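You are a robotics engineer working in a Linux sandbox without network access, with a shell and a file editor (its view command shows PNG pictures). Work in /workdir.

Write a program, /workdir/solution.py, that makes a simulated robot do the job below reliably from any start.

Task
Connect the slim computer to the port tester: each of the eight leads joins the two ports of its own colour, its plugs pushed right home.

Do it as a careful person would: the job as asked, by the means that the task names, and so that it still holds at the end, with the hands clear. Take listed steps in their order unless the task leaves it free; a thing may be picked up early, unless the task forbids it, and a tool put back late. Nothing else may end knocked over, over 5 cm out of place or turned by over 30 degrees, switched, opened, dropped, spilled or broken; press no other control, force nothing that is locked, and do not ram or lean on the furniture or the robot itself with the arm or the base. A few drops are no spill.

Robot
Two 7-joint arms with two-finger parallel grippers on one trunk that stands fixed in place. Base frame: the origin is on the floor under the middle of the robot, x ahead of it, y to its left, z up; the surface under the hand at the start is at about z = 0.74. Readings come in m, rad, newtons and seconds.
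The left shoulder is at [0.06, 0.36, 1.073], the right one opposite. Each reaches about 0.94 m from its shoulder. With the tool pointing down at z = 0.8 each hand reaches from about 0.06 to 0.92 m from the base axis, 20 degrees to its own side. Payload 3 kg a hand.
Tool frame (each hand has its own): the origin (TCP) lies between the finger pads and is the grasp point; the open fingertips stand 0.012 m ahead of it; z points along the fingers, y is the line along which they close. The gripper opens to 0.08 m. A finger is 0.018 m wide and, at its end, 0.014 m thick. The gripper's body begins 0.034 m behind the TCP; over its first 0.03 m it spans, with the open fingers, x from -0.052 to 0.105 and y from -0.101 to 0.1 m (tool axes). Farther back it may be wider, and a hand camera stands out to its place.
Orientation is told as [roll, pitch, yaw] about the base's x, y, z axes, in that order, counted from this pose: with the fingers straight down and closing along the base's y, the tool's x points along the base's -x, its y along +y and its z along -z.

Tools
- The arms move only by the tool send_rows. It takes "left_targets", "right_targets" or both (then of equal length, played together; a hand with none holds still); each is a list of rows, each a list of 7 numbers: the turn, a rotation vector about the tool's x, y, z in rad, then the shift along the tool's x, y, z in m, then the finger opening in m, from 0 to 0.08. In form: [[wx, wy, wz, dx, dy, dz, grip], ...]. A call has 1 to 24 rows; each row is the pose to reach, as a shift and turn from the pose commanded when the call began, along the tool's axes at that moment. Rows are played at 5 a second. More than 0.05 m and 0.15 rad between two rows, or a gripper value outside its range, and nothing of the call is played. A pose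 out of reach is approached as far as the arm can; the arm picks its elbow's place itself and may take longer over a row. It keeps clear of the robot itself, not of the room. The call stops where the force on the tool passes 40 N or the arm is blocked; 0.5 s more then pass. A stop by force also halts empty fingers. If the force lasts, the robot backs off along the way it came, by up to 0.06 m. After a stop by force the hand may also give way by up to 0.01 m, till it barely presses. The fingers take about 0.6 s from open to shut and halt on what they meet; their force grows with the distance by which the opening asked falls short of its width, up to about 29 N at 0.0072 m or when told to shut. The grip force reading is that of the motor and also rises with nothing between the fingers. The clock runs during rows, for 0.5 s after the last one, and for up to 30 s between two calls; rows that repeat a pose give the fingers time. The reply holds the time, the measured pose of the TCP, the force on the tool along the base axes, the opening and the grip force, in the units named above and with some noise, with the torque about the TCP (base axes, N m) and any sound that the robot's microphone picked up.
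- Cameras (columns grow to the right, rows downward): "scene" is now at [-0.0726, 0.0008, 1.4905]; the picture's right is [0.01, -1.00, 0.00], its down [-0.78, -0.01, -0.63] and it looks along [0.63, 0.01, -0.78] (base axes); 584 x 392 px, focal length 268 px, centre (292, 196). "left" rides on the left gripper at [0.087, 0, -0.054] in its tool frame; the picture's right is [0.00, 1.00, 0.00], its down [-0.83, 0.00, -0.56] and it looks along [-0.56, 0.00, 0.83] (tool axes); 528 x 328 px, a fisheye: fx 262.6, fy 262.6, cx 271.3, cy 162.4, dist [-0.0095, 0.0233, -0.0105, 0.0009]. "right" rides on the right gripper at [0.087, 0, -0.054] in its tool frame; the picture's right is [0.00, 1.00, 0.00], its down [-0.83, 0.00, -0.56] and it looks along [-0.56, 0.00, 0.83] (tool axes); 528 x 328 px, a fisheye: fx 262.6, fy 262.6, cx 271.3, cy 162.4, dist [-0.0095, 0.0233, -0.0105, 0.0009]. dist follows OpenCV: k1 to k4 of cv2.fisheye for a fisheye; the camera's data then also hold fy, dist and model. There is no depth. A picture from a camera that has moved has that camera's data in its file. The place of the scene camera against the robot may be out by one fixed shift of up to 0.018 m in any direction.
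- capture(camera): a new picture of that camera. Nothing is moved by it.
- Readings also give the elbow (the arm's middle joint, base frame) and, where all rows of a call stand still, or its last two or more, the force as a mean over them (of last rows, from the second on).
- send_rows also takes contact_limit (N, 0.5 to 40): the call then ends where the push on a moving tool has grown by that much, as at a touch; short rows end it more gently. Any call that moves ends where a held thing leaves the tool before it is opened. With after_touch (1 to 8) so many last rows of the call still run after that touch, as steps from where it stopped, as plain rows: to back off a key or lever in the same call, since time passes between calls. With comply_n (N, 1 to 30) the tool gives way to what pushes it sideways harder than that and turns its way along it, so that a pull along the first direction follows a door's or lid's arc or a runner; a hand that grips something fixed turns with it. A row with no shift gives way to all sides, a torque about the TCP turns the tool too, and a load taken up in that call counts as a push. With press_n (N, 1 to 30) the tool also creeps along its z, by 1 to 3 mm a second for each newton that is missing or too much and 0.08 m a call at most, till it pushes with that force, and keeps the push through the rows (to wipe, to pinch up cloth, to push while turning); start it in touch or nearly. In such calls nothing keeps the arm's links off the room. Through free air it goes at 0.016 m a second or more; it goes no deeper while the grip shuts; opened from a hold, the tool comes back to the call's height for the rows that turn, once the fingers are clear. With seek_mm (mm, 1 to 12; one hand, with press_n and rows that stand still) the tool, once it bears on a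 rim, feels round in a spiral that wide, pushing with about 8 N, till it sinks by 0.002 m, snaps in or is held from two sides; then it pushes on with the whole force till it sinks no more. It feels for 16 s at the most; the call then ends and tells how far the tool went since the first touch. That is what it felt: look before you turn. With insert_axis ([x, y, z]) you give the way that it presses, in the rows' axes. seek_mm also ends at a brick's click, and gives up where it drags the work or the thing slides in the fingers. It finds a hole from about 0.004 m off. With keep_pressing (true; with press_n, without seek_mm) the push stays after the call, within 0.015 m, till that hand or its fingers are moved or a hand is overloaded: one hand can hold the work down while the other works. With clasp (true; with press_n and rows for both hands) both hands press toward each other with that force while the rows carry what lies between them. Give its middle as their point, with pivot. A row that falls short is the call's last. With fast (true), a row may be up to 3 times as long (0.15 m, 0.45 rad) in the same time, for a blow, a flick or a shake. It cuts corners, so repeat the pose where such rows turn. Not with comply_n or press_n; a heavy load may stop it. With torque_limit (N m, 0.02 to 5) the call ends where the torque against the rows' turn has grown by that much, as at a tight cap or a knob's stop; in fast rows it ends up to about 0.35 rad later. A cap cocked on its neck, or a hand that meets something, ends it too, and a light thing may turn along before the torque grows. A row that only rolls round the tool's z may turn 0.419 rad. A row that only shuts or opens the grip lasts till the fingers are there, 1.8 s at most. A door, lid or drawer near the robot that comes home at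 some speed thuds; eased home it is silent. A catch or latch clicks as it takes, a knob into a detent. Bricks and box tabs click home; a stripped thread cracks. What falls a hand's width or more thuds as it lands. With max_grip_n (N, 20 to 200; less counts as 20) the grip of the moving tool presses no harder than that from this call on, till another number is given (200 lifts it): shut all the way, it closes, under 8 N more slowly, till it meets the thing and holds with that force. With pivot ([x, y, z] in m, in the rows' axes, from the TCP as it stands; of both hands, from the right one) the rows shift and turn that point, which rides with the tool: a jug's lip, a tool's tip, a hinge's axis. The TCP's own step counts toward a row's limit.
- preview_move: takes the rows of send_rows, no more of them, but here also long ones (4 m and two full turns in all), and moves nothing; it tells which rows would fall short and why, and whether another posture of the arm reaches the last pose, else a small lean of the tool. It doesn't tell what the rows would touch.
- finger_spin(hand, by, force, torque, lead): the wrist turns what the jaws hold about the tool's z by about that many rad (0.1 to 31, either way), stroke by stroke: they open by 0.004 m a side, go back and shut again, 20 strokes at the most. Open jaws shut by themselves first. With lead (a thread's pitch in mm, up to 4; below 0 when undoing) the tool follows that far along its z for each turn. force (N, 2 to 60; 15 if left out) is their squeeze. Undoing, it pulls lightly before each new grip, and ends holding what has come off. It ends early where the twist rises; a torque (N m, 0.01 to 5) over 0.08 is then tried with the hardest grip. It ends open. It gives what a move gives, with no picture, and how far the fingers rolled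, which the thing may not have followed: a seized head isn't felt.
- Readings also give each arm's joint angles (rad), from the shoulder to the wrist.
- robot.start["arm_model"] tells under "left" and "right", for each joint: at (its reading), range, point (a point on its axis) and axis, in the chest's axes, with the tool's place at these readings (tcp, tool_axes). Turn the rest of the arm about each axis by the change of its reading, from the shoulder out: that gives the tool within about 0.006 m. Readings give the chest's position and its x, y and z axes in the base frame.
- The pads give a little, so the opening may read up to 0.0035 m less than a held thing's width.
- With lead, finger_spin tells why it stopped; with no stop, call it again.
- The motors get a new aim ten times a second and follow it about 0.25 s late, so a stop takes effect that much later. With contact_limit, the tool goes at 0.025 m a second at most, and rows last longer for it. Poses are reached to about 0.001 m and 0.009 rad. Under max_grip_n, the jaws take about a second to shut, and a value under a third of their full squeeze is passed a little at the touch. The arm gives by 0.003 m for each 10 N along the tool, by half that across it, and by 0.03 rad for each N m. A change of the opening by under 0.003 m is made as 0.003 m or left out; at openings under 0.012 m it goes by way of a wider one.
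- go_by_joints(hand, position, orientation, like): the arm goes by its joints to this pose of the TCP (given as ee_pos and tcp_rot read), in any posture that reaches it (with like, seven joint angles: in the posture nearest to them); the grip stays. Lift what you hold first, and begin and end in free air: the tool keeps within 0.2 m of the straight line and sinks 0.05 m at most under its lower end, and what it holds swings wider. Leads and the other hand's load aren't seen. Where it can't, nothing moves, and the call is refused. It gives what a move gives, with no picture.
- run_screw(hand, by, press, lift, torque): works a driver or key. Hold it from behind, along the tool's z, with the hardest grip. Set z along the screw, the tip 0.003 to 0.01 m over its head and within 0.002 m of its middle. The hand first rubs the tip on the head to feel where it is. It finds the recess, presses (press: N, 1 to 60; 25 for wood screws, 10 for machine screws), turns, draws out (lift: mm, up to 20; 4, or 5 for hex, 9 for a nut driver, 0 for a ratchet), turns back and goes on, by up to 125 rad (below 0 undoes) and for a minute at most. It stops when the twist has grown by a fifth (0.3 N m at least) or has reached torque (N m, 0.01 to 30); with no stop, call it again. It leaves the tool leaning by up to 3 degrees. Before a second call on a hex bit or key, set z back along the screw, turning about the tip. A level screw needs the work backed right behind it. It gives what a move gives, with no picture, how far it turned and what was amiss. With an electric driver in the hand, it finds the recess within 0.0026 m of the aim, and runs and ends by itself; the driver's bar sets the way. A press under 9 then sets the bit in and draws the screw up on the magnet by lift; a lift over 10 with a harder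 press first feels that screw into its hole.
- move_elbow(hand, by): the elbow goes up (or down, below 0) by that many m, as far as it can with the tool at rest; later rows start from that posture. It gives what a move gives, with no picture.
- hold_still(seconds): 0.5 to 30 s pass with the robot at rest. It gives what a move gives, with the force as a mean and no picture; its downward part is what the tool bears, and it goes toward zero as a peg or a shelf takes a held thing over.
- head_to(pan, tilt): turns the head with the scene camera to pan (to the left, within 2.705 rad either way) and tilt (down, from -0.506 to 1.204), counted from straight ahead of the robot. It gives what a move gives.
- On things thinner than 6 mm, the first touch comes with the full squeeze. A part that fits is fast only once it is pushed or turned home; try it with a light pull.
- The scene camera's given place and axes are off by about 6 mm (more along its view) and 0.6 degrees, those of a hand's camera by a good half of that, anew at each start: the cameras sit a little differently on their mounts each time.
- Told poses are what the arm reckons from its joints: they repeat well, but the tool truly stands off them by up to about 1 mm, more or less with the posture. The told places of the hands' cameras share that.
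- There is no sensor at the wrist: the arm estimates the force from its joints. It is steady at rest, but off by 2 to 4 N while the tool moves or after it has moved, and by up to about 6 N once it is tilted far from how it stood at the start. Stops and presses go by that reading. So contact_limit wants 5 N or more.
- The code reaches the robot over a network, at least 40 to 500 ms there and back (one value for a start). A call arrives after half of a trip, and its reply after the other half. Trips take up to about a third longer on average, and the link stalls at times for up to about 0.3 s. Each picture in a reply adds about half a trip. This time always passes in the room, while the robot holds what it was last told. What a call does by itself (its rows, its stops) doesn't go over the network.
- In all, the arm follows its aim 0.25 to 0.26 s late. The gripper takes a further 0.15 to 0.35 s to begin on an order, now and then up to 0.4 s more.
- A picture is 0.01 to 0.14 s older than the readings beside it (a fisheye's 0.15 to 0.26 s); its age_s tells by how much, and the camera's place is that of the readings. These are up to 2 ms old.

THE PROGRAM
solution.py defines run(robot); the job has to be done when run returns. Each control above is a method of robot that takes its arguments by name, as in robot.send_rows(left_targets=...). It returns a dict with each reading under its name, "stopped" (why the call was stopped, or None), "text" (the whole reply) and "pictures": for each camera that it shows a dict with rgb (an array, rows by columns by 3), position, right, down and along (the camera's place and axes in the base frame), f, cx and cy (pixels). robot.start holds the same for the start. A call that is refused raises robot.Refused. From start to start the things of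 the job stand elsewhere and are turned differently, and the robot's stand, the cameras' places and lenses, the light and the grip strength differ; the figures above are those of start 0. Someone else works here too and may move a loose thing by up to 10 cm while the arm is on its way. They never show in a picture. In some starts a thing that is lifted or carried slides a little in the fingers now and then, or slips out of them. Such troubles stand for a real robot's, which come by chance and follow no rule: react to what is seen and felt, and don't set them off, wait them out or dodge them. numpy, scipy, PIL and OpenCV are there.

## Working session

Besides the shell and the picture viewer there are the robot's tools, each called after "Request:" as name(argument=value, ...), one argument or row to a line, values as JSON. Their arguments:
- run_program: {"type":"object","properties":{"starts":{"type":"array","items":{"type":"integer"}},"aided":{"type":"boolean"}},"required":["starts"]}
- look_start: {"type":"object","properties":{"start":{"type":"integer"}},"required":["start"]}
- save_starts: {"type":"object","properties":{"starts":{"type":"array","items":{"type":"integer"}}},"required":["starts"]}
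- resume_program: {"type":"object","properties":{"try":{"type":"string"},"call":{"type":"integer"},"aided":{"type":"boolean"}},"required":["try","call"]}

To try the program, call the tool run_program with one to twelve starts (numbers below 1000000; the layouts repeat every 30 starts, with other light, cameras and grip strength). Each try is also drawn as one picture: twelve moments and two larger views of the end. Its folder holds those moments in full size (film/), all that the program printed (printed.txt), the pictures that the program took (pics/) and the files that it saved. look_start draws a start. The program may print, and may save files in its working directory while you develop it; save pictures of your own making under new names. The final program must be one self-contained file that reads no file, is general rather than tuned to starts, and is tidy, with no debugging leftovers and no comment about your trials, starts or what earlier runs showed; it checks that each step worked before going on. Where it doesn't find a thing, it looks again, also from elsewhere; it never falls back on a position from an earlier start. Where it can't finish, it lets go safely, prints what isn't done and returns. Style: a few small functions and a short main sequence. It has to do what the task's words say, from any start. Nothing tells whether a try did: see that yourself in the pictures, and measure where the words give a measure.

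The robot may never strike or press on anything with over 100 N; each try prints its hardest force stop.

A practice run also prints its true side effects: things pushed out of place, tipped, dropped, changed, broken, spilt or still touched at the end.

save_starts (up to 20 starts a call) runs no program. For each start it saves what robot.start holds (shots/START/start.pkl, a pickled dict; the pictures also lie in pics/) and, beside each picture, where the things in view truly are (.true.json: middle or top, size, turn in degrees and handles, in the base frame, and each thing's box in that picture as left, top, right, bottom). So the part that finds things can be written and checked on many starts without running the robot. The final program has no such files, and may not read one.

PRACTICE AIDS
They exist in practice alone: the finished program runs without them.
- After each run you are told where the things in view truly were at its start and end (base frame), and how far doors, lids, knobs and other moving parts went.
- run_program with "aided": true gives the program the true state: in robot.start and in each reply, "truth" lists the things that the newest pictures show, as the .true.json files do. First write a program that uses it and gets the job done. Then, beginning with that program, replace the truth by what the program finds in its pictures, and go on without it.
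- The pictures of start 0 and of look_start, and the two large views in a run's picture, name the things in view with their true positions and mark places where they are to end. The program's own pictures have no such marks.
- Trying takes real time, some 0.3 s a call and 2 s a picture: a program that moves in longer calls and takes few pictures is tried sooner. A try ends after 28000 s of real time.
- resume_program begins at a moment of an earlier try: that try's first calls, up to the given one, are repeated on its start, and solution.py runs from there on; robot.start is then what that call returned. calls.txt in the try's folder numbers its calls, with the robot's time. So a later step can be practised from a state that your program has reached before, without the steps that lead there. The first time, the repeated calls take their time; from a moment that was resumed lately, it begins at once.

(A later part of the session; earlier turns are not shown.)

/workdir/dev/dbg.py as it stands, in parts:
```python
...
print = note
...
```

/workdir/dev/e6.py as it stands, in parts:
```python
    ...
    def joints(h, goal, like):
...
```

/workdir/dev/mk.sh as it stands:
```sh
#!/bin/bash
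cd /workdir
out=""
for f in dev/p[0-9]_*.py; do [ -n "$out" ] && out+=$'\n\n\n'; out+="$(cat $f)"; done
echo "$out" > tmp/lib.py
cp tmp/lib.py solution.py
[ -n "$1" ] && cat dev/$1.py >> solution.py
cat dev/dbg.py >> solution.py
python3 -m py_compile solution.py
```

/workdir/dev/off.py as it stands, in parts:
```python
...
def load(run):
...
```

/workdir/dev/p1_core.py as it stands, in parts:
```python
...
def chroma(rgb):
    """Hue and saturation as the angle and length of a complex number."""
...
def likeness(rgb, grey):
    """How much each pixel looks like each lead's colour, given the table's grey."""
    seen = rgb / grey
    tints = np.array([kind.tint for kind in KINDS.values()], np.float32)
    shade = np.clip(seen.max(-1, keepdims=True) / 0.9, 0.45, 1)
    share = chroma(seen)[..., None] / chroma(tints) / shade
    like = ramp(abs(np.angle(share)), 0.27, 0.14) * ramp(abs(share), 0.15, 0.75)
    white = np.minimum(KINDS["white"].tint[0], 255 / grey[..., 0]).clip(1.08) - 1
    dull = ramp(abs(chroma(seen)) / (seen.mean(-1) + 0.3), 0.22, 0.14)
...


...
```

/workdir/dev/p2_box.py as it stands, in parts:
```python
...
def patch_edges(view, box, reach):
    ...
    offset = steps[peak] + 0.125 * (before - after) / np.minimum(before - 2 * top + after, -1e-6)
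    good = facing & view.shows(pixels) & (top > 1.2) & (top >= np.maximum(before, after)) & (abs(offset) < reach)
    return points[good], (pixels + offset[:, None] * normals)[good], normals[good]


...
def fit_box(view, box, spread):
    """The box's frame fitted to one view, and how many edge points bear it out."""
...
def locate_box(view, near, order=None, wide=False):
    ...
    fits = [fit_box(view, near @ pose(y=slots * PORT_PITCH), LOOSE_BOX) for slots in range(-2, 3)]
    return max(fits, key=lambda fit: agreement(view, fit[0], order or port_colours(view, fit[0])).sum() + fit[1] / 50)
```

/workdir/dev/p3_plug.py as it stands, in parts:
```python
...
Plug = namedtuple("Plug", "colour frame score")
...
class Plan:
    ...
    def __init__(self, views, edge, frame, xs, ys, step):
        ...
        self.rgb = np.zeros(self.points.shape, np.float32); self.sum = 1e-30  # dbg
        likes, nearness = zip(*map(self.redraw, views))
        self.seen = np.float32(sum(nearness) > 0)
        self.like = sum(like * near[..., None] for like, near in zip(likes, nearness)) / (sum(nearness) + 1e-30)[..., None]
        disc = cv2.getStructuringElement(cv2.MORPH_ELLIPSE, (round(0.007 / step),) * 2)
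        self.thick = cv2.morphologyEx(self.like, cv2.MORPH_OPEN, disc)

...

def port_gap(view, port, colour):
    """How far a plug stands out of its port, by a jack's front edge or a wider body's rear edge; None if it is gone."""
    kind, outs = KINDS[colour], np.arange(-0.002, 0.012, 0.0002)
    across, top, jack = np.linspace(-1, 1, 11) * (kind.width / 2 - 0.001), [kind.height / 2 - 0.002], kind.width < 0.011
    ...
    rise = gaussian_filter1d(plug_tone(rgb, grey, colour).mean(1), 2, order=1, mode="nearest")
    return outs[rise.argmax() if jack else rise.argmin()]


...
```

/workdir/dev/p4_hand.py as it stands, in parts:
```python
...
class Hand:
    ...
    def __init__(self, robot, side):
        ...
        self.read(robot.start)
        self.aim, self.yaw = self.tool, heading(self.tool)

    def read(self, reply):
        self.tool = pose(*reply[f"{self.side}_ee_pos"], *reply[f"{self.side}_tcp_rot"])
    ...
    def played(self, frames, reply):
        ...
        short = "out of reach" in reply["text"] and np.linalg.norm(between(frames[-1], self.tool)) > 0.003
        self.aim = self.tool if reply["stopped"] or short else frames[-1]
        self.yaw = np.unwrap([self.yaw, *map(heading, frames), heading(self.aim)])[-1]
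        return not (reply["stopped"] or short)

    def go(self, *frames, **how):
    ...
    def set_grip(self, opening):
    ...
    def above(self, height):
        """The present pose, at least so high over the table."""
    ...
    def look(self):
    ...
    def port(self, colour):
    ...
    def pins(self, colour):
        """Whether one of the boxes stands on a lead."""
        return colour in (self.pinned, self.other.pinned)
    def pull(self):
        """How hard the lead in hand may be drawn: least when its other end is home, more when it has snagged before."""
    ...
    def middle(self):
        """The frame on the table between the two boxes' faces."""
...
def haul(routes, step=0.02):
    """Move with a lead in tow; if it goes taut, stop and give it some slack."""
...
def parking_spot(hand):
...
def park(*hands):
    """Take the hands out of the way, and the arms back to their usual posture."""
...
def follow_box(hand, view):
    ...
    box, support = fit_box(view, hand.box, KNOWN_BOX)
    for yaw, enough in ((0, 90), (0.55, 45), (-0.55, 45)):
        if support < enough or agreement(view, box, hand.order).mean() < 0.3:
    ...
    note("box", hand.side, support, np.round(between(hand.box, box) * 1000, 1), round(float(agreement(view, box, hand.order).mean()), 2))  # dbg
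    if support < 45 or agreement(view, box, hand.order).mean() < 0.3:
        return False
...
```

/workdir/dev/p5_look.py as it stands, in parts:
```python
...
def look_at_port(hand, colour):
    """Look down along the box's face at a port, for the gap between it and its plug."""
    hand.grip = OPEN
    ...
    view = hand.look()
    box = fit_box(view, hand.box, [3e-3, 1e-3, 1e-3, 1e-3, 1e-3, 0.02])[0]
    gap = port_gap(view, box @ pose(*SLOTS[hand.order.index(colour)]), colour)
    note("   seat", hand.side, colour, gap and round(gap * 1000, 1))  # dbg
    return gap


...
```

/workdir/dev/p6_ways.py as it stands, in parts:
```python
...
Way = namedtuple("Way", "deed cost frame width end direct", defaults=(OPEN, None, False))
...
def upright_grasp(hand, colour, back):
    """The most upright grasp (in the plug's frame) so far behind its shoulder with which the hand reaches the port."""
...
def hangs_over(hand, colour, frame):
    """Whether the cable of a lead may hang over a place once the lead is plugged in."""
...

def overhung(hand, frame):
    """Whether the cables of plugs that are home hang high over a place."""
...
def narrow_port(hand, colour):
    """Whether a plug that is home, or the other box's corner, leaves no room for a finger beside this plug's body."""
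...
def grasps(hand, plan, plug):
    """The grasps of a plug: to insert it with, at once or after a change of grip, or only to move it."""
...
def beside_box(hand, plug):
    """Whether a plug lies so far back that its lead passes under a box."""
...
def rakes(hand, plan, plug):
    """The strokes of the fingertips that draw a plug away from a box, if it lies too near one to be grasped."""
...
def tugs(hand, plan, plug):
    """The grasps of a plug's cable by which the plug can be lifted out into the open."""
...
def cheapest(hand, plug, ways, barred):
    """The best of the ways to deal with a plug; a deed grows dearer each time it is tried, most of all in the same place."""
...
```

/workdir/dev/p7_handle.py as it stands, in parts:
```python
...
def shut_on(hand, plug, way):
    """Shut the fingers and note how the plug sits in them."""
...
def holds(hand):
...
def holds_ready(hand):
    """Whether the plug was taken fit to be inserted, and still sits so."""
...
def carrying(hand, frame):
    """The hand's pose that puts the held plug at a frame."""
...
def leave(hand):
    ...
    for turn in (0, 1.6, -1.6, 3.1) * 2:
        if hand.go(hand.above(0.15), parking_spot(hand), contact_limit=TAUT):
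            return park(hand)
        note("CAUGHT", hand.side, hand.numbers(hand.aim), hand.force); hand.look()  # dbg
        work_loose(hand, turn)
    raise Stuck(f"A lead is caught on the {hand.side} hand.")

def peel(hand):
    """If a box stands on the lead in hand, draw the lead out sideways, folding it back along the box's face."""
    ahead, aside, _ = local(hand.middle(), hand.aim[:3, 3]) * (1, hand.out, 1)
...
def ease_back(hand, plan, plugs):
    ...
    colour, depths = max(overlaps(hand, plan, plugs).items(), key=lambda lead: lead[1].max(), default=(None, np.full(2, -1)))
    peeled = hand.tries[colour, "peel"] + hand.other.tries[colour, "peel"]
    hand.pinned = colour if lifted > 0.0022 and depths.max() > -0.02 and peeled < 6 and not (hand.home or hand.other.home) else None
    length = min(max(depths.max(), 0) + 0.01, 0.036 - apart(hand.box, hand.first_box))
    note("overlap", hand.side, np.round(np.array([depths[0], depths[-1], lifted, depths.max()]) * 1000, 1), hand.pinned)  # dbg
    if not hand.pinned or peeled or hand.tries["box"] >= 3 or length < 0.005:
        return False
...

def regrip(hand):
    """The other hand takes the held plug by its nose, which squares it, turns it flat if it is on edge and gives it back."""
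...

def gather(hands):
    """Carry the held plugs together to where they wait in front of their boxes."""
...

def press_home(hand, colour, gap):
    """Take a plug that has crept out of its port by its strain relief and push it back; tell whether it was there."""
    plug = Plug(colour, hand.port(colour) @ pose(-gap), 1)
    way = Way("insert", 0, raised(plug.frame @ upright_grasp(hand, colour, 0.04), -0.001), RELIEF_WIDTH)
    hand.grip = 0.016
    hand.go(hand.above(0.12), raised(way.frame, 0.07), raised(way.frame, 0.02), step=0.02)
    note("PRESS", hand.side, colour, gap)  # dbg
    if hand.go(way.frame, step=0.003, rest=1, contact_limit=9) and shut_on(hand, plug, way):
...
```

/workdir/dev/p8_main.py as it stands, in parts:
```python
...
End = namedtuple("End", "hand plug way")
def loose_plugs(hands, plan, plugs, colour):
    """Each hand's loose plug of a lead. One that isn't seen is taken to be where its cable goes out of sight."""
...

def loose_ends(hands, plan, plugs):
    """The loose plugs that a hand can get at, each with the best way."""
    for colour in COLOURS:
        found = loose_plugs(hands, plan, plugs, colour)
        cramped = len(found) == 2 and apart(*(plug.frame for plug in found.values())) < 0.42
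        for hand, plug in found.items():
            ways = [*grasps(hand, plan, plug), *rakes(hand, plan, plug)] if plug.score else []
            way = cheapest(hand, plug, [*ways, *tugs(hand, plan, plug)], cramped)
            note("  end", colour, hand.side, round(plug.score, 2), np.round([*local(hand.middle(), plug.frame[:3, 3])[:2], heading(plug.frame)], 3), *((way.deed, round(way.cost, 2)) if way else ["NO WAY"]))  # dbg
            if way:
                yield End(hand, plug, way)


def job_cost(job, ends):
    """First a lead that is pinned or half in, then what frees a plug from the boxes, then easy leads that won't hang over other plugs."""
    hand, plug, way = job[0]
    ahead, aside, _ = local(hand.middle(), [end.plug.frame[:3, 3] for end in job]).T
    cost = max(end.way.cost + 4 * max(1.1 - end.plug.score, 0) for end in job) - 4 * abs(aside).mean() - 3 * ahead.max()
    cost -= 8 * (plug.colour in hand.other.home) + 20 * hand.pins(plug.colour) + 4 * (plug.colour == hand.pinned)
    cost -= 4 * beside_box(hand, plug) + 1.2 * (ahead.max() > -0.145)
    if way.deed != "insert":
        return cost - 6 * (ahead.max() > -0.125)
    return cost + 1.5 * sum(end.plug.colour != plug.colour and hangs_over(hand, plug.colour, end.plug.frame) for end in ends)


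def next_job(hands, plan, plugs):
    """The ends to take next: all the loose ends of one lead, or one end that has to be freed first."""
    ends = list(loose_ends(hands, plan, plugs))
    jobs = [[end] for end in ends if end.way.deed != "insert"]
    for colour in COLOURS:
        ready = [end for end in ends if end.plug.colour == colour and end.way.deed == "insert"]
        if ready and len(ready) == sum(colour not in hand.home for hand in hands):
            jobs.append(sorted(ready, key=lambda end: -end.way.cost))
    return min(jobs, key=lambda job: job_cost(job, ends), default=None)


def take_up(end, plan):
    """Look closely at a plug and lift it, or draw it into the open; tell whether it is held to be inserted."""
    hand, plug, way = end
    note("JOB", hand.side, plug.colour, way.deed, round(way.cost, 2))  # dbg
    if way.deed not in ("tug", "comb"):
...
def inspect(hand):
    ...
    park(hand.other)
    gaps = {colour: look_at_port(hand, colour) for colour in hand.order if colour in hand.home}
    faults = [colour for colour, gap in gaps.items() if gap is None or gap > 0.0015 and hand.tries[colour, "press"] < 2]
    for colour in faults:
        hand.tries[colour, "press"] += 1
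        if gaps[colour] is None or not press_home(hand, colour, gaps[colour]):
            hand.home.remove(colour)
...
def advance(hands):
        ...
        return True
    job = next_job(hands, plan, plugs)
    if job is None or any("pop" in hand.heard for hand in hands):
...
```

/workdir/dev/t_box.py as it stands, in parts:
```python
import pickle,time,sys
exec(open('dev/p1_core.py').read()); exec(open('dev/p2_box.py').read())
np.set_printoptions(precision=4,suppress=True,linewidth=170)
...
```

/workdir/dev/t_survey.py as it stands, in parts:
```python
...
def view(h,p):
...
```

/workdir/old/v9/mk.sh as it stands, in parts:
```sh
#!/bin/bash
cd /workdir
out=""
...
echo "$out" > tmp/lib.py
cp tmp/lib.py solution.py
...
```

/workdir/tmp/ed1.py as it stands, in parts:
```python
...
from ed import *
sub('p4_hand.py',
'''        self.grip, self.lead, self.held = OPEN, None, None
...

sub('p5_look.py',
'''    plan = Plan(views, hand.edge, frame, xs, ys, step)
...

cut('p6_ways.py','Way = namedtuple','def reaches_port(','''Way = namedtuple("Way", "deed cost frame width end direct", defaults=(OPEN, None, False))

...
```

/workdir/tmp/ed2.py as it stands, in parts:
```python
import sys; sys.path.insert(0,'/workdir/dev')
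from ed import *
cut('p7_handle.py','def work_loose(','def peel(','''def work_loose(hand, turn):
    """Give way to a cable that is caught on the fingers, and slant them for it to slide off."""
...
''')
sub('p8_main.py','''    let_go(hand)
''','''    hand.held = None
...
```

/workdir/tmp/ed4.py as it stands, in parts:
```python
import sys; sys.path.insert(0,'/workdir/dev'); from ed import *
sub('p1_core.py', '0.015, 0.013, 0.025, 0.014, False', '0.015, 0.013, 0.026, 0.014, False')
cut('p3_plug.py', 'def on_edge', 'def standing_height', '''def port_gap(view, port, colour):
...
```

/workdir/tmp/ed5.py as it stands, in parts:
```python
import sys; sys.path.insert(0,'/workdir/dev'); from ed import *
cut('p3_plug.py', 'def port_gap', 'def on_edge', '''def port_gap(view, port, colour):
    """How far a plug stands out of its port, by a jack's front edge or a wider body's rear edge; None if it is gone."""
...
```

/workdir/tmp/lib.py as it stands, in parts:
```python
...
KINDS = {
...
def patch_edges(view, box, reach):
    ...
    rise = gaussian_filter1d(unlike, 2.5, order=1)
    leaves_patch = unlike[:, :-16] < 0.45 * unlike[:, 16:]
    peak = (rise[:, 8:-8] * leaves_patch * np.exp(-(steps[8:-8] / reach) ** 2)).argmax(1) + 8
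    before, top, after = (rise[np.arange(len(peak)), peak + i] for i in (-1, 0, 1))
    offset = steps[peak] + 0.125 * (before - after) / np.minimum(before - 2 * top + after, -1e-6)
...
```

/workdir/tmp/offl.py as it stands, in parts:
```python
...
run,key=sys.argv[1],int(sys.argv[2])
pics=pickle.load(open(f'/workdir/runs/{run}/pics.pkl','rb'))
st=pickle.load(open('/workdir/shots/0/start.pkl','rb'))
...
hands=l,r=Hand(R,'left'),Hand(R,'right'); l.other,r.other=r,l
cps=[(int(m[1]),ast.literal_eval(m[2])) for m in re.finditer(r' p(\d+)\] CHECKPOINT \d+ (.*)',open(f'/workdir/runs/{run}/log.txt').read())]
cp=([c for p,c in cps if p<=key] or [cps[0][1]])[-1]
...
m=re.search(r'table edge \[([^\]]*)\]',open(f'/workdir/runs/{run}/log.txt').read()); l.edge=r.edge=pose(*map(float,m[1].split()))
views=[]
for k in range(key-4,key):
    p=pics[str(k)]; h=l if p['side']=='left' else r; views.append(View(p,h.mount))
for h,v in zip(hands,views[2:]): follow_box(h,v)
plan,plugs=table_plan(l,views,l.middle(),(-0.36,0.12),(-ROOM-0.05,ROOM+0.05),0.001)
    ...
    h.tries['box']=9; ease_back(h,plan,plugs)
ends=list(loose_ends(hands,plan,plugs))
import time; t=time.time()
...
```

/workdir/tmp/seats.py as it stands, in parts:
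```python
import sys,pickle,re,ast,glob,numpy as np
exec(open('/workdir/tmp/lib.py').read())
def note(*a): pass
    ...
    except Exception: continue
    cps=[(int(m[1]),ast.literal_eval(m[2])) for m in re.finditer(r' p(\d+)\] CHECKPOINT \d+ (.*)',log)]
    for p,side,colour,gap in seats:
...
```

```bash
cd /workdir; cat > tmp/seats4.py <<'EOF'
import sys,pickle,re,ast,numpy as np
exec(open('/workdir/tmp/lib.py').read())
def note(*a): pass
np.set_printoptions(precision=4,suppress=True,linewidth=170)
for run,p in (('045_start227',224),('045_start23',169)):
    log=open(f'runs/{run}/log.txt').read(); pics=pickle.load(open(f'runs/{run}/pics.pkl','rb'))
    cps=[(int(m[1]),ast.literal_eval(m[2])) for m in re.finditer(r' p(\d+)\] CHECKPOINT \d+ (.*)',log)]
    m,b,o,home=[c for q,c in cps if q<=p][-1][0]
    pic=pics[str(p-1)]; v=View(pic,np.array(m))
    for ah in np.arange(-0.008,0.0081,0.002):
      box=b0=pose(*b)@pose(ah); out=[]
      for reach in (6,3,2):
        e=patch_edges(v,box,reach)
        x=solve(lambda x: edge_misfit(v, box @ twist(x), e) * 2 / reach, [3e-3,1e-3,1e-3,1e-3,1e-3,0.02]); box=box@twist(x); out.append(len(e[0]))
      print(round(ah,3),out,local(pose(*b),place(box,SLOTS[7]))-SLOTS[7],(edge_misfit(v,box,e)*.25).round(1))
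EOF
python3 tmp/seats4.py; grep -n "box left" runs/045_start227/log.txt | tail -4;  grep -n "box left" runs/045_start23/log.txt | tail -6
```

```text
-0.008 [4, 5, 4] [-0.0066 -0.0002 -0.0003] [-0.1  0.1 -0.1  0. ]
-0.006 [5, 3, 4] [-0.0061  0.     -0.0004] [-0.1  0.  -0.1 -0. ]
-0.004 [5, 5, 5] [-0.0038  0.     -0.0003] [-0.  0. -0.  0. -0.]
-0.002 [9, 13, 18] [-0.001   0.     -0.0005] [ 0.1 -0.1  0.  -0.   0.1  0.   0.   0.  -0.1 -0.1  0.2  0.1  0.  -0.1 -0.2  0.1  0.2 -0. ]
0.0 [8, 8, 6] [-0.0001  0.     -0.0003] [-0.1  0.   0.  -0.   0.1 -0. ]
0.002 [9, 11, 9] [ 0.0026  0.0001 -0.0002] [ 0.1 -0.1 -0.1 -0.  -0.  -0.   0.  -0.  -0. ]
0.004 [7, 10, 10] [ 0.0026  0.0001 -0.0003] [ 0.1 -0.1 -0.1 -0.1 -0.  -0.1 -0.1  0.  -0.  -0. ]
0.006 [2, 1, 1] [0.006 0.    0.   ] [0.]
0.008 [1, 2, 0] [0.0094 0.     0.    ] []
-0.008 [0, 0, 0] [-0.008 -0.     0.   ] []
-0.006 [0, 0, 0] [-0.006 -0.     0.   ] []
-0.004 [0, 0, 0] [-0.004 -0.     0.   ] []
-0.002 [0, 0, 1] [-0.0012  0.     -0.    ] [0.]
0.0 [1, 3, 4] [ 0.0011 -0.0016  0.0002] [-0.2 -0.1 -0.3  0. ]
0.002 [19, 15, 11] [ 0.0024  0.     -0.0005] [ 0.   0.2 -0.1  0.   0.2 -0.  -0.2  0.1 -0.1 -0.   0. ]
0.004 [2, 8, 9] [ 0.006  -0.0017  0.    ] [-0.   0.  -0.1  0.2  0.   0.1  0.   0.1 -0.1]
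0.006 [3, 1, 1] [ 0.0062  0.     -0.    ] [-0.]
0.008 [2, 3, 0] [ 0.0081 -0.0011  0.0009] []
621:[782 t=2155 p182] box left 132 [ 0.1 -0.4  0.2  0.2 -0.  -0.5] 0.86
642:[814 t=2237 p191] box left 113 [-0.1  0.2  0.2  1.  -0.7  2. ] 0.81
672:[856 t=2353 p196] box left 136 [ 0.  -0.1 -0.3  0.7  0.1 -1.1] 0.86
721:[915 t=2467 p217] box left 129 [-0.2  0.3 -0.   0.4  1.4 -0.8] 0.86
575:[674 t=1721 p131] box left 150 [ 0.3 -0.3 -0.2  1.3  0.1  0.9] 0.86
595:[698 t=1787 p136] box left 141 [-0.8  0.3 -0.4 -1.1  0.4 -0.2] 0.81
630:[744 t=1902 p141] box left 146 [ 0.8 -0.5  0.4 -0.4 -0.1 -0.7] 0.88
676:[799 t=2002 p161] box left 138 [ 1.6 -1.3  0.2  0.3  0.2 14.3] 0.86
727:[861 t=2114 p181] box left 133 [ 3.4 -1.9 -0.4  0.3 -1.7 28.1] 0.86
775:[920 t=2224 p201] box left 137 [ 0.1 -0.3 -0.2 -2.2  0.1 -1.7] 0.85
```

```bash
cd /workdir; cp tmp/lib.py tmp/lib_old.py; mkdir -p old/v11; cp dev/p[0-9]_*.py old/v11/; python3 - <<'EOF'
import sys; sys.path.insert(0,'/workdir/dev'); from ed import *
sub('p2_box.py','''    leaves_patch = unlike[:, :-16] < 0.45 * unlike[:, 16:]
    peak = (rise[:, 8:-8] * leaves_patch * np.exp(-(steps[8:-8] / reach) ** 2)).argmax(1) + 8
''','''    leaves_patch = (unlike[:, :-16] < 0.45 * unlike[:, 16:]) & (rise[:, 8:-8] >= np.maximum(rise[:, 7:-9], rise[:, 9:-7]))
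    peak = (rise[:, 8:-8] * leaves_patch * np.exp(-(steps[8:-8] / reach) ** 2)).argmax(1) + 8
''')
EOF
dev/mk.sh e7; python3 tmp/seats4.py | cut -c1-80
cat > tmp/cmpbox.py <<'EOF'
import sys,pickle,re,ast,numpy as np
A={};B={}
exec(open('/workdir/tmp/lib_old.py').read(),A); exec(open('/workdir/tmp/lib.py').read(),B)
np.set_printoptions(precision=2,suppress=True,linewidth=170)
for run in ('045_start227','045_start23','045_start211','045_start25','045_start21'):
    log=open(f'runs/{run}/log.txt').read(); pics=pickle.load(open(f'runs/{run}/pics.pkl','rb'))
    cps=[(int(m[1]),ast.literal_eval(m[2])) for m in re.finditer(r' p(\d+)\] CHECKPOINT \d+ (.*)',log)]
    rows=[]
    for m in re.finditer(r' p(\d+)\] box (\w+) .*\n.* edge',log):
        p=int(m[1]); c=[c for q,c in cps if q<=p]
        if not c: continue
        mt,b,o,home=c[-1][m[2]=='right']; pic=pics[str(p-1)]
        r=[L['fit_box'](L['View'](pic,np.array(mt)),L['pose'](*b),L['KNOWN_BOX']) for L in (A,B)]
        rows.append([r[0][1],r[1][1],*A['between'](r[0][0],r[1][0])*1000])
    rows=np.array(rows); print(run,len(rows),rows[:,:2].mean(0),abs(rows[:,2:]).mean(0),abs(rows[:,2:]).max(0))
EOF
python3 tmp/cmpbox.py
```

```text
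-0.008 [6, 6, 6] [-0.0079 -0.     -0.0004] [-0.2  0.  -0.1 -0.1  0.1 -0.1]
-0.006 [6, 6, 6] [-0.0059 -0.     -0.0004] [-0.1 -0.1 -0.  -0.1  0.1 -0.1]
-0.004 [6, 6, 6] [-0.004   0.0001 -0.0003] [ 0.  -0.   0.  -0.1  0.  -0. ]
-0.002 [27, 27, 27] [-0.001   0.     -0.0005] [ 0.2 -0.3 -0.   0.1 -0.   0.1  0.
0.0 [27, 27, 27] [-0.001   0.     -0.0005] [ 0.2 -0.2 -0.   0.1 -0.   0.1  0.1 -
0.002 [11, 12, 11] [ 0.0026  0.0001 -0.0002] [ 0.1 -0.1 -0.1 -0.2  0.2 -0.  -0. 
0.004 [8, 11, 11] [ 0.0026  0.0001 -0.0002] [ 0.1 -0.1 -0.1 -0.2  0.3 -0.  -0.  
0.006 [3, 1, 1] [ 0.0058  0.     -0.0001] [0.]
0.008 [4, 2, 0] [0.008  0.     0.0001] []
-0.008 [4, 5, 4] [-0.0072 -0.0019 -0.0003] [ 0.1  0.1 -0.  -0. ]
-0.006 [6, 6, 7] [-0.0051 -0.0019 -0.0003] [ 0.1  0.   0.1  0.1 -0.  -0.  -0. ]
-0.004 [6, 6, 8] [-0.0034 -0.0018 -0.0005] [ 0.1  0.1  0.1  0.2 -0.  -0.1 -0.1 -
-0.002 [6, 7, 8] [-0.001  -0.0019 -0.0005] [ 0.1  0.1  0.1  0.2 -0.  -0.2 -0.2 -
0.0 [29, 31, 32] [ 0.0024 -0.0018 -0.0004] [ 0.1  0.2  0.   0.   0.3  0.  -0.2  
0.002 [29, 32, 32] [ 0.0024 -0.0018 -0.0004] [ 0.1  0.2 -0.   0.   0.3  0.  -0.2
0.004 [29, 32, 32] [ 0.0024 -0.0018 -0.0004] [ 0.1  0.2  0.   0.   0.3  0.  -0.1
0.006 [10, 10, 14] [ 0.006  -0.0018 -0.0003] [ 0.   0.1  0.1 -0.   0.  -0.   0.1
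0.008 [6, 10, 14] [ 0.006  -0.0018 -0.0003] [ 0.   0.1  0.1 -0.   0.  -0.   0.  
045_start227 16 [143.38 194.56] [0.02 0.02 0.02 0.23 0.52 0.32] [0.06 0.04 0.04 0.54 1.68 0.57]
045_start23 16 [151.25 201.56] [0.04 0.02 0.03 0.28 0.4  0.3 ] [0.24 0.11 0.15 0.99 1.02 1.31]
045_start211 16 [122.75 189.38] [0.05 0.03 0.04 0.64 0.89 0.67] [0.16 0.11 0.13 1.59 3.41 2.04]
045_start25 16 [150.19 198.5 ] [0.03 0.02 0.03 0.24 0.22 0.35] [0.08 0.04 0.07 0.68 0.48 0.77]
045_start21 17 [130.   194.88] [0.03 0.03 0.03 0.32 0.39 0.47] [0.11 0.07 0.08 1.01 1.08 1.23]
```

```bash
cd /workdir; grep -n "CAUGHT" runs/045_start214/log.txt | head -2; n=$(grep -n "CAUGHT" runs/045_start214/log.txt | head -1 | cut -d: -f1); sed -n "$((n-28)),$((n+6))p" runs/045_start214/log.txt | cut -c1-260
```

```text
213:[252 t=612 p73] CAUGHT left [ 0.3302  0.2059  0.8246  0.002  -0.445  -0.297 ] [-0.2 -0.9 -0.9]
216:[256 t=620 p74] CAUGHT left [ 0.3213  0.168   0.8896 -0.702  -0.054  -0.277 ] [-1.  -0.7  0. ]
[203 t=482 p69] box left 154 [-0.4  0.5  0.2  0.4  1.7 -0.4] 0.85
[203 t=482 p69]    edge 3.6 -0.011 0.03
[207 t=496 p70] box right 181 [-0.   0.   0.4 -0.9  0.3 -0.2] 0.83
[207 t=496 p70]    edge 0.1 0.01 0.01
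[209 t=501 p70]    push -16.0 [-16.6  -0.1   0.4] [-0.7 -0.5 -1.6] 0.0085 0
[210 t=502 p70]    push -14.0 [-14.7  -0.4   0.6] [-1.3 -0.4 -1.3] 0.0085 0
[211 t=504 p70]    push -12.0 [-12.2  -0.    0.7] [-2.1 -0.  -0.9] 0.0085 0
[212 t=505 p70]    push -10.0 [-10.9  -0.5   0.2] [-4.9  0.7 -1.4] 0.0085 0
[213 t=506 p70]    push -8.0 [-9.8 -0.2 -0.1] [-5.6 -1.9 -3.8] 0.0085 0
[214 t=507 p70]    push -6.0 [-8.1 -0.2 -0.1] [-5.9 -1.9 -1.9] 0.0085 0
[215 t=508 p70]    push -4.0 [-5.1 -0.  -0. ] [-4.8  0.4 -5.6] 0.0085 0
[216 t=509 p70]    push -2.0 [-4.3  0.  -0.4] [-8.8 -0.9 -2.1] 0.0085 0
[217 t=511 p70]    push 0.0 [-3.3 -0.1 -0. ] [-11.2  -0.6  -3.7] 0.0085 0
[218 t=512 p70]    push 2.0 [-2.8  0.1 -0. ] [-14.7   0.9  -3.7] 0.0085 0
[219 t=513 p70]    reply: heard: snap
[219 t=513 p70]    push 4.0 [1.4 0.2 1.2] [-10.3   1.5  -2.1] 0.0085 0
[220 t=514 p70]    push 6.0 [2.3 0.3 1.3] [-12.7   0.2  -2.8] 0.0085 0
[221 t=515 p70] pushed right pink (0, 0) 2.3 {'snap'}
[223 t=519 p70]    off [-0.3 -0.6 -1.9]
[232 t=559 p70] regrip 0.0023 0.0088 [-0.4  2.1  0.5  6.2  1.  -1.9] [-1.9  0.9  1.4] [-0.044  0.827  1.096  2.128  1.026 -0.11  -0.4  ] [-1.532  1.454  1.258  2.66  -1.325  0.679 -0.712]
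[237 t=569 p71]    reply: left hand out of reach, approached as far as the arm can: row 1
[242 t=582 p71] regrip 0.0023 0.0088 [-0.4  1.9  0.4  4.2 -0.5  4.3] [-0.8  1.   1.2] [-0.04   0.819  1.087  2.128  1.028 -0.094 -0.398] [-1.527  1.447  1.26   2.66  -1.312  0.675 -0.714]
[247 t=600 p72]    reply: left hand out of reach, approached as far as the arm can: row 18 (row 18: the arm would meet the robot's body; short by 0.001 m and 0.07 rad)
[247 t=600 p72] TAUT left [0.435 0.183 0.866] [ 0.329  0.206  0.812  0.002 -0.445 -0.295] [ 0.8  0.5 -1.1]
[249 t=601 p73]    reply: left hand out of reach, approached as far as the arm can: row 1 (row 1: the arm would meet the robot's body; short by 0.015 m and 0.0 rad)
[250 t=606 p73]    reply: stopped in row 14 (left hand): the force on the tool changed by as much as was asked; the commanded pose now lies on the row's line, as far along as the tool got
[250 t=606 p73] put [0.33   0.2374 0.756  0.     0.002  1.5708] [  -31.5    -0.      0.8  -411.5  -309.9 -1832.9] 0.0088
[252 t=612 p73]    reply: left hand out of reach, approached as far as the arm can: row 2 (row 2: the arm would meet the robot's body; short by 0.021 m and 0.0 rad)
[252 t=612 p73] CAUGHT left [ 0.3302  0.2059  0.8246  0.002  -0.445  -0.297 ] [-0.2 -0.9 -0.9]
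[254 t=614 p74]    reply: left hand out of reach, approached as far as the arm can: row 1 (row 1: the arm would meet the robot's body; short by 0.015 m and 0.105 rad)
[256 t=620 p74]    reply: left hand out of reach, approached as far as the arm can: row 2 (row 2: joint 6, 7 at its end (1 is at the shoulder); short by 0.043 m and 0.087 rad)
[256 t=620 p74] CAUGHT left [ 0.3213  0.168   0.8896 -0.702  -0.054  -0.277 ] [-1.  -0.7  0. ]
[258 t=622 p75]    reply: left hand out of reach, approached as far as the arm can: row 2 (row 2: joint 6, 7 at its end (1 is at the shoulder); short by 0.003 m and 0.07 rad)
[259 t=624 p75]    reply: left hand out of reach, approached as far as the arm can: row 3 (row 3: joint 4 at its end (1 is at the shoulder); short by 0.005 m and 0.07 rad)
[260 t=629 p75]    reply: left hand out of reach, approached as far as the arm can: row 4 (row 4: joint 6, 7 at its end (1 is at the shoulder); short by 0.019 m and 0.035 rad)
```

```bash
cd /workdir; python3 - <<'EOF'
import sys; sys.path.insert(0,'/workdir/dev'); from ed import *
# box support thresholds
sub('p2_box.py','fit[1] / 50','fit[1] / 70')
sub('p2_box.py',' & (top >= np.maximum(before, after))','  & leaves_patch.any(1)'[1:])
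sub('p4_hand.py','((0, 90), (0.55, 45), (-0.55, 45))','((0, 115), (0.55, 55), (-0.55, 55))','if support < 45 or','if support < 55 or')
# d
sub('p4_hand.py','''        self.aim = self.tool if reply["stopped"] or short else frames[-1]
''','''        self.stopped = bool(reply["stopped"])
        self.aim = self.tool if self.stopped or short else frames[-1]
''','return not (reply["stopped"] or short)','return not (self.stopped or short)',
'self.aim, self.yaw = self.tool, heading(self.tool)\n\n    def read','self.aim, self.yaw, self.stopped = self.tool, heading(self.tool), False\n\n    def read')
sub('p7_handle.py','''        if hand.go(hand.above(0.15), parking_spot(hand), contact_limit=TAUT):
            return park(hand)
''','''        hand.go(hand.above(0.15), parking_spot(hand), contact_limit=TAUT)
        if not hand.stopped:
            return park(hand)
''')
cut('p7_handle.py','def regrip(hand):','def gather(hands):','''def hand_over(hand):
    """The other hand takes the held plug by its nose, which squares it, turns it flat if it is on edge and gives it back."""
    helper, colour, meeting = hand.other, hand.held.colour, hand.tool @ hand.held.frame
    kind, overlap = KINDS[colour], min(-np.linalg.inv(hand.held.frame)[0, 3] - FINGER_WIDE / 2 - 0.006, 0.014)
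    nose = pose(FINGER_TIP - overlap, pitch=np.pi / 2) @ pose(yaw=hand.out * np.pi / 2)
    helper.grip = 0.032
    if helper.go(meeting @ pose(0.07) @ nose, step=0.03) and helper.reach(meeting @ nose):
        helper.set_grip(0)
        note("regrip", helper.width, hand.width, np.round(between(meeting @ nose, helper.tool) * 1000, 1), helper.force, helper.joints, hand.joints)  # dbg
        helper.look()  # dbg
        if helper.width > kind.height - 0.003:
            hand.set_grip(0.032)
            hand.held = None
            helper.go(helper.aim, rest=2)
            turn = hand.out * np.pi / 2 * (not kind.round and helper.width > (kind.width + kind.height) / 2 - 0.0007)
            helper.go(*(helper.aim @ pose(yaw=yaw) for yaw in np.linspace(0, turn, 14)), rest=2)
            plug = Plug(colour, helper.tool @ np.linalg.inv(nose @ pose(yaw=turn)), 1)
            by_relief = narrow_port(hand, colour)
            back = kind.body + FINGER_WIDE / 2 + 0.002 if by_relief else max(kind.body - 0.005, overlap + FINGER_WIDE / 2 + 0.006)
            way = Way("insert", 0, plug.frame @ upright_grasp(hand, colour, back), RELIEF_WIDTH if by_relief else kind.width, direct=True)
            hand.reach(way.frame)
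            note("regrip2", helper.width, turn, helper.joints)  # dbg
            hand.look()  # dbg
            shut_on(hand, plug, way)
        helper.set_grip(0.032)
    helper.go(helper.aim @ pose(z=0.07), step=0.015)
    park(helper)


def regrip(hand):
    """Offer the held plug to the other hand, for a new grip on it; tell whether it is then fit to be inserted."""
    offer = carrying(hand, hand.middle() @ pose(-0.17, hand.out * 0.12, 0.13, pitch=-0.75, yaw=-hand.out * np.pi / 2))
    hand.held, straight = hand.held._replace(ready=False), hand.joints[5] < 0.9
    if straight:  # a wrist this straight would flip over on the way
        hand.read(hand.robot.move_elbow(hand=hand.side, by=-0.13))
    if haul({hand: [hand.above(0.12), level(offer)]}) and hand.go(offer, rest=2, contact_limit=hand.pull() + 6) and holds(hand):
        hand_over(hand)
    waiting = holds(hand) and gather([hand])
    if straight:
        hand.read(hand.robot.move_elbow(hand=hand.side, by=0.13))
    return waiting and holds_ready(hand)


''')
# c, f
sub('p3_plug.py','''def port_gap(view, port, colour):
    """How far a plug stands out of its port, by a jack's front edge or a wider body's rear edge; None if it is gone."""
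''','''def plug_at_port(view, port, colour):
    """How far a plug stands out of its port and its strain relief to the left of it; None if it is gone."""
''','''    return outs[rise.argmax() if jack else rise.argmin()]
''','''    gap, asides = outs[rise.argmax() if jack else rise.argmin()], np.linspace(-0.014, 0.014, 57)
    rgb = view.colour_at(place(port, grid(-gap - kind.body - np.linspace(0.004, 0.01, 5), asides, [0.001])))
    relief = likeness(rgb, grey)[:, COLOURS.index(colour)].reshape(5, -1).mean(0)
    return gap, asides[gaussian_filter1d(relief, 5, mode="constant").argmax()]
''')
sub('p5_look.py','''    box = fit_box(view, hand.box, [3e-3, 1e-3, 1e-3, 1e-3, 1e-3, 0.02])[0]
    gap = port_gap(view, box @ pose(*SLOTS[hand.order.index(colour)]), colour)
    note("   seat", hand.side, colour, gap and round(gap * 1000, 1))  # dbg
    return gap
''','''    fits = [fit_box(view, hand.box @ pose(ahead), [3e-3, 1e-3, 1e-3, 1e-3, 1e-3, 0.02]) for ahead in (0, -0.003, 0.003)]
    seat = plug_at_port(view, max(fits, key=lambda fit: fit[1])[0] @ pose(*SLOTS[hand.order.index(colour)]), colour)
    note("   seat", hand.side, colour, seat and round(seat[0] * 1000, 1), seat and round(seat[1] * 1000, 1), [f[1] for f in fits])  # dbg
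    return seat
''','for the gap between it and its plug."""','to see how its plug sits."""')
sub('p7_handle.py','''def press_home(hand, colour, gap):''','def press_home(hand, colour, gap, aside):',
'''    plug = Plug(colour, hand.port(colour) @ pose(-gap), 1)
    way = Way("insert", 0, raised(plug.frame @ upright_grasp(hand, colour, 0.04), -0.001), RELIEF_WIDTH)
''','''    plug = Plug(colour, hand.port(colour) @ pose(-gap, aside - np.clip(aside, -0.002, 0.002)), 1)
    way = Way("insert", 0, raised(plug.frame @ upright_grasp(hand, colour, KINDS[colour].body + 0.013), -0.001), RELIEF_WIDTH)
''','note("PRESS", hand.side, colour, gap)','note("PRESS", hand.side, colour, gap, aside)')
sub('p8_main.py','''    gaps = {colour: look_at_port(hand, colour) for colour in hand.order if colour in hand.home}
    faults = [colour for colour, gap in gaps.items() if gap is None or gap > 0.0015 and hand.tries[colour, "press"] < 2]
''','''    seats = {colour: look_at_port(hand, colour) for colour in hand.order if colour in hand.home}
    faults = [colour for colour, seat in seats.items() if seat is None or seat[0] > 0.0015 and hand.tries[colour, "press"] < 3]
''','if gaps[colour] is None or not press_home(hand, colour, gaps[colour]):','if seats[colour] is None or not press_home(hand, colour, *seats[colour]):')
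# a
sub('p6_ways.py','''def overhung(hand, frame):''','''def exposure(hand, frame):
    """From 0 to 1, how far a loose plug lies inside the loops that the leads form once they are plugged in."""
    ahead, aside, _ = local(hand.middle(), place(frame, (-0.02, 0, 0)))
    return ramp(np.hypot(ahead / 0.25, aside / 0.29), 1.1, 0.8)


def overhung(hand, frame):''')
cut('p8_main.py','def loose_ends(','def take_up(','''def loose_ends(hands, plan, plugs):
    """The loose plugs, each with the best way to get at it, if any; one that lies where loops will hang also with a way to move it."""
    for colour in COLOURS:
        found = loose_plugs(hands, plan, plugs, colour)
        cramped = len(found) == 2 and apart(*(plug.frame for plug in found.values())) < 0.42
        for hand, plug in found.items():
            ways = [*grasps(hand, plan, plug), *rakes(hand, plan, plug)] if plug.score else []
            ways += tugs(hand, plan, plug)
            way = cheapest(hand, plug, ways, cramped)
            note("  end", colour, hand.side, round(plug.score, 2), np.round([*local(hand.middle(), plug.frame[:3, 3])[:2], heading(plug.frame)], 3), *((way.deed, round(way.cost, 2)) if way else ["NO WAY"]))  # dbg
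            yield End(hand, plug, way)
            if way and way.deed == "insert" and exposure(hand, plug.frame) > 0.5:
                yield End(hand, plug, cheapest(hand, plug, ways, True))


def job_cost(job):
    """First a lead that is pinned or half in, then plugs near the boxes, then easy leads that won't hang over other plugs."""
    hand, plug, way = job[0]
    ahead, aside, _ = local(hand.middle(), [end.plug.frame[:3, 3] for end in job]).T
    cost = max(end.way.cost + 4 * max(1.1 - end.plug.score, 0) for end in job) - 4 * abs(aside).mean() - 3 * ahead.max()
    cost -= 8 * (plug.colour in hand.other.home) + 20 * hand.pins(plug.colour) + 4 * (plug.colour == hand.pinned)
    cost -= 4 * beside_box(hand, plug) + 1.2 * (ahead.max() > -0.145) + 4 * max(exposure(hand, end.plug.frame) for end in job)
    if way.deed != "insert":
        return cost - 6 * (ahead.max() > -0.125)
    others = [frame for owner in (hand, hand.other) for colour, frame in owner.lies.items() if colour not in {plug.colour, *owner.home}]
    return cost + sum((1 + 3 * exposure(hand, frame)) * hangs_over(hand, plug.colour, frame) for frame in others)


def jobs_in_sight(hands, plan, plugs):
    """What can be taken next: all the loose ends of one lead, or one end that has to be freed first."""
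    ends = list(loose_ends(hands, plan, plugs))
    stranded = [end for end in ends if not end.way and may_peel(end.hand, end.plug.colour)]
    if stranded and not any(hand.pinned for hand in hands):
        stranded[0].hand.pinned = stranded[0].plug.colour
        note("STRANDED", stranded[0].hand.side, stranded[0].plug.colour)  # dbg
        return jobs_in_sight(hands, plan, plugs)
    ends = [end for end in ends if end.way]
    jobs = [[end] for end in ends if end.way.deed != "insert"]
    for colour in COLOURS:
        ready = [end for end in ends if end.plug.colour == colour and end.way.deed == "insert"]
        if ready and len(ready) == sum(colour not in hand.home for hand in hands):
            jobs.append(sorted(ready, key=lambda end: -end.way.cost))
    return jobs


''')
sub('p8_main.py','job = next_job(hands, plan, plugs)','job = min(jobs_in_sight(hands, plan, plugs), key=job_cost, default=None)')
sub('p7_handle.py','''def peel(hand):
    """If a box stands on the lead in hand, draw the lead out sideways, folding it back along the box's face."""''','''def may_peel(hand, colour):
    """Whether a lead may be drawn out by one end: nothing is plugged in yet, and it has not been tried too often."""
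    return not (hand.home or hand.other.home) and hand.tries[colour, "peel"] + hand.other.tries[colour, "peel"] < 6


def peel(hand):
    """If the lead in hand is held fast by a box, draw it out sideways, folding it back along the box's face."""''',
'''    peeled = hand.tries[colour, "peel"] + hand.other.tries[colour, "peel"]
    hand.pinned = colour if lifted > 0.0022 and depths.max() > -0.02 and peeled < 6 and not (hand.home or hand.other.home) else None
''','''    hand.pinned = colour if lifted > 0.0022 and depths.max() > -0.02 and may_peel(hand, colour) else None
''','if not hand.pinned or peeled or hand.tries["box"] >= 3','if not hand.pinned or hand.tries[colour, "peel"] + hand.other.tries[colour, "peel"] or hand.tries["box"] >= 3')
sub('p4_hand.py','"""Whether one of the boxes stands on a lead."""','"""Whether a lead is under one of the boxes, or has an end where no hand can get at it."""')
EOF
grep -n "good = facing" dev/p2_box.py; dev/mk.sh e7
python3 - <<'EOF'
s=open('/workdir/tmp/offl.py').read()
a=s.index("ends=list(loose_ends")
s=s[:a]+'''jobs=jobs_in_sight(hands,plan,plugs)
for j in sorted(jobs,key=job_cost): print(round(job_cost(j),2),[(e.hand.side,e.plug.colour,e.way.deed,round(e.way.cost,2),e.way.width,round(exposure(l,e.plug.frame),2)) for e in j])
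import resource; print('RSS MB',resource.getrusage(0).ru_maxrss/1024)
'''
open('/workdir/tmp/offl.py','w').write(s.replace("np.set_printoptions(","np.set_printoptions(legacy='1.25',"))
EOF
grep -m3 JOB runs/045_start227/log.txt;  grep -m3 JOB runs/045_start20/log.txt
```

```text
62:    good = facing & view.shows(pixels) & (top > 1.2) & leaves_patch.any(1) & (abs(offset) < reach)
[50 t=96 p22] JOB right orange rake 1.8
[71 t=152 p30] JOB left blue move 2.0
[95 t=228 p37] JOB right green rake 3.8
[56 t=89 p26] JOB right blue move 1.45
[84 t=160 p36] JOB left yellow insert 1.0
[93 t=177 p38] JOB right yellow insert 0.0
```

```bash
cd /workdir; grep JOB runs/045_start227/log.txt | head -8; python3 tmp/offl.py 045_start20 26 | grep -v covered | tail -42; python3 tmp/offl.py 045_start227 44 | tail -12
```

```text
[50 t=96 p22] JOB right orange rake 1.8
[71 t=152 p30] JOB left blue move 2.0
[95 t=228 p37] JOB right green rake 3.8
[117 t=286 p45] JOB left pink insert 0.0
[127 t=305 p47] JOB right pink insert 0.0
[185 t=459 p55] JOB left blue insert 0.09
[194 t=476 p57] JOB right blue insert 0.0
[249 t=625 p65] JOB right white insert 1.0
overlap right [ -9.4 -46.9   0.4  -9.4] None
  end black left 1.05 [-0.193  0.452  0.03 ] NO WAY
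  end black right 1.01 [0.008 0.291 3.06 ] NO WAY
  end red left 1.46 [-0.171  0.331  1.54 ] insert 0.0
  end red right 1.49 [-0.188 -0.3   -1.593] insert 0.31
  end blue left 1.48 [-0.093  0.32   1.66 ] insert 1.0
  end blue right 1.47 [-0.054 -0.31  -1.543] move 1.43
  end white left 1.43 [-0.244  0.41   1.6  ] insert 0.0
  end white right 1.49 [-0.238 -0.221 -1.573] insert 0.71
  end yellow left 1.49 [-0.159  0.236  1.57 ] insert 1.0
  end yellow right 1.49 [-0.118 -0.391 -1.513] insert 0.0
  end green left 1.49 [-0.058  0.428  1.57 ] insert 0.0
  end green right 0.88 [-0.01  -0.089  1.6  ] NO WAY
  end pink left 1.5 [-0.218  0.22   1.54 ] insert 1.0
  end pink right 1.5 [-0.215 -0.41  -1.543] insert 0.0
  end orange left 1.5 [-0.119  0.397  1.57 ] insert 0.0
  end orange right 1.49 [-0.113 -0.234 -1.543] insert 1.0
STRANDED left black
  end black left 1.05 [-0.193  0.452  0.03 ] NO WAY
  end black right 1.01 [0.008 0.291 3.06 ] NO WAY
  end red left 1.46 [-0.171  0.331  1.54 ] insert 0.0
  end red right 1.49 [-0.188 -0.3   -1.593] insert 0.31
  end blue left 1.48 [-0.093  0.32   1.66 ] insert 1.0
  end blue right 1.47 [-0.054 -0.31  -1.543] move 1.43
  end white left 1.43 [-0.244  0.41   1.6  ] insert 0.0
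  end white right 1.49 [-0.238 -0.221 -1.573] insert 0.71
  end yellow left 1.49 [-0.159  0.236  1.57 ] insert 1.0
  end yellow right 1.49 [-0.118 -0.391 -1.513] insert 0.0
  end green left 1.49 [-0.058  0.428  1.57 ] insert 0.0
  end green right 0.88 [-0.01  -0.089  1.6  ] NO WAY
  end pink left 1.5 [-0.218  0.22   1.54 ] insert 1.0
  end pink right 1.5 [-0.215 -0.41  -1.543] insert 0.0
  end orange left 1.5 [-0.119  0.397  1.57 ] insert 0.0
  end orange right 1.49 [-0.113 -0.234 -1.543] insert 1.0
-8.7 [('right', 'orange', 'move', 2.2, 0.01, 0.78)]
-7.87 [('right', 'blue', 'move', 1.43, 0.016, 0.26)]
-0.22 [('right', 'orange', 'insert', 1.0, 0.01, 0.78), ('left', 'orange', 'insert', 0.0, 0.01, 0.0)]
1.29 [('left', 'yellow', 'insert', 1.0, 0.015, 0.4), ('right', 'yellow', 'insert', 0.0, 0.015, 0.0)]
4.39 [('left', 'pink', 'insert', 1.0, 0.01, 0.0), ('right', 'pink', 'insert', 0.0, 0.01, 0.0)]
5.76 [('right', 'red', 'insert', 0.31, 0.02, 0.0), ('left', 'red', 'insert', 0.0, 0.02, 0.0)]
7.49 [('right', 'white', 'insert', 0.71, 0.006, 0.0), ('left', 'white', 'insert', 0.0, 0.016, 0.0)]
RSS MB 686.25390625
  end orange left 1.5 [-0.121  0.37   1.57 ] insert 0.0
  end orange right 1.5 [-0.16  -0.254 -1.793] insert 3.0
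-10.45 [('left', 'black', 'move', 1.2, 0.012, 1.0)]
-4.37 [('left', 'black', 'insert', 0.0, 0.012, 1.0), ('right', 'black', 'insert', 0.0, 0.012, 0.0)]
-0.62 [('left', 'pink', 'insert', 0.0, 0.01, 0.0), ('right', 'pink', 'insert', 0.0, 0.01, 0.0)]
1.6 [('right', 'orange', 'insert', 3.0, 0.01, 0.26), ('left', 'orange', 'insert', 0.0, 0.01, 0.0)]
3.05 [('left', 'blue', 'insert', 1.0, 0.016, 0.0), ('right', 'blue', 'insert', 0.0, 0.016, 0.0)]
4.03 [('left', 'yellow', 'insert', 1.76, 0.015, 0.23), ('right', 'yellow', 'insert', 0.0, 0.015, 0.0)]
4.27 [('right', 'red', 'insert', 1.0, 0.02, 0.0), ('left', 'red', 'insert', 0.0, 0.02, 0.0)]
4.49 [('right', 'white', 'insert', 1.0, 0.016, 0.0), ('left', 'white', 'insert', 0.0, 0.016, 0.0)]
5.47 [('right', 'green', 'insert', 3.0, 0.01, 0.25), ('left', 'green', 'insert', 0.0, 0.01, 0.0)]
RSS MB 453.49609375
```

```bash
cd /workdir; python3 - <<'EOF'
import sys; sys.path.insert(0,'/workdir/dev'); from ed import *
sub('p3_plug.py','''        likes, nearness = zip(*map(self.redraw, views))
        self.seen = np.float32(sum(nearness) > 0)
        self.like = sum(like * near[..., None] for like, near in zip(likes, nearness)) / (sum(nearness) + 1e-30)[..., None]
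''','''        likes = weights = 0
        for like, weight in map(self.redraw, views):
            likes, weights = likes + like * weight[..., None], weights + weight
        self.seen, self.like = np.float32(weights > 0), likes / (weights + 1e-30)[..., None]
''')
sub('p1_core.py','''    share = chroma(seen)[..., None] / chroma(tints) / shade
    like = ramp(abs(np.angle(share)), 0.27, 0.14) * ramp(abs(share), 0.15, 0.75)
''','''    share = chroma(seen)[..., None] / shade / chroma(tints)
    like = ramp(abs(np.angle(share)), 0.27, 0.14) * ramp(abs(share), 0.15, 0.75)
''','seen = rgb / grey\n    tints','seen = np.float32(rgb / grey)\n    tints')
s=open('/workdir/tmp/offl.py').read()
s=s.replace("for k in range(key-4,key):","N=int(sys.argv[3]) if len(sys.argv)>3 else 4\nfor k in range(key-N,key):").replace("views=[]\n","views=[]\nimport resource\n").replace("for h,v in zip(hands,views[2:])","print('RSS0',resource.getrusage(0).ru_maxrss/1024)\nfor h,v in zip(hands,views[2:])")
open('/workdir/tmp/offl.py','w').write(s)
EOF
dev/mk.sh e7; python3 tmp/offl.py 045_start20 26 8 | grep -v covered | grep -E "RSS|STRAND|^-?[0-9]|black|green"; python3 dev/plans.py 045_start20 s 0.8 1 26
```

```text
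RSS0 454.67578125
  end black left 1.5 [-0.281  0.302  1.57 ] insert 0.0
  end black right 1.5 [-0.299 -0.335 -1.653] insert 0.0
  end green left 1.5 [-0.058  0.427  1.57 ] move 1.2
  end green right 0 [-0.062  0.073 -1.609] NO WAY
STRANDED right green
  end black left 1.5 [-0.281  0.302  1.57 ] insert 0.0
  end black right 1.5 [-0.299 -0.335 -1.653] insert 0.0
  end green left 1.5 [-0.058  0.427  1.57 ] move 2.41
  end green right 0 [-0.062  0.073 -1.609] NO WAY
-26.32 [('left', 'green', 'move', 2.41, 0.006, 0.0)]
-8.67 [('right', 'orange', 'move', 2.2, 0.01, 0.77)]
-7.89 [('right', 'blue', 'move', 1.45, 0.016, 0.27)]
-0.2 [('right', 'orange', 'insert', 1.0, 0.01, 0.77), ('left', 'orange', 'insert', 0.0, 0.01, 0.0)]
1.29 [('left', 'yellow', 'insert', 1.0, 0.015, 0.4), ('right', 'yellow', 'insert', 0.0, 0.015, 0.0)]
4.39 [('left', 'pink', 'insert', 1.0, 0.01, 0.0), ('right', 'pink', 'insert', 0.0, 0.01, 0.0)]
5.46 [('left', 'red', 'insert', 0.0, 0.02, 0.0), ('right', 'red', 'insert', 0.0, 0.02, 0.0)]
5.77 [('left', 'black', 'insert', 0.0, 0.012, 0.0), ('right', 'black', 'insert', 0.0, 0.012, 0.0)]
7.45 [('right', 'white', 'insert', 0.71, 0.006, 0.0), ('left', 'white', 'insert', 0.0, 0.016, 0.0)]
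RSS MB 672.93359375
```

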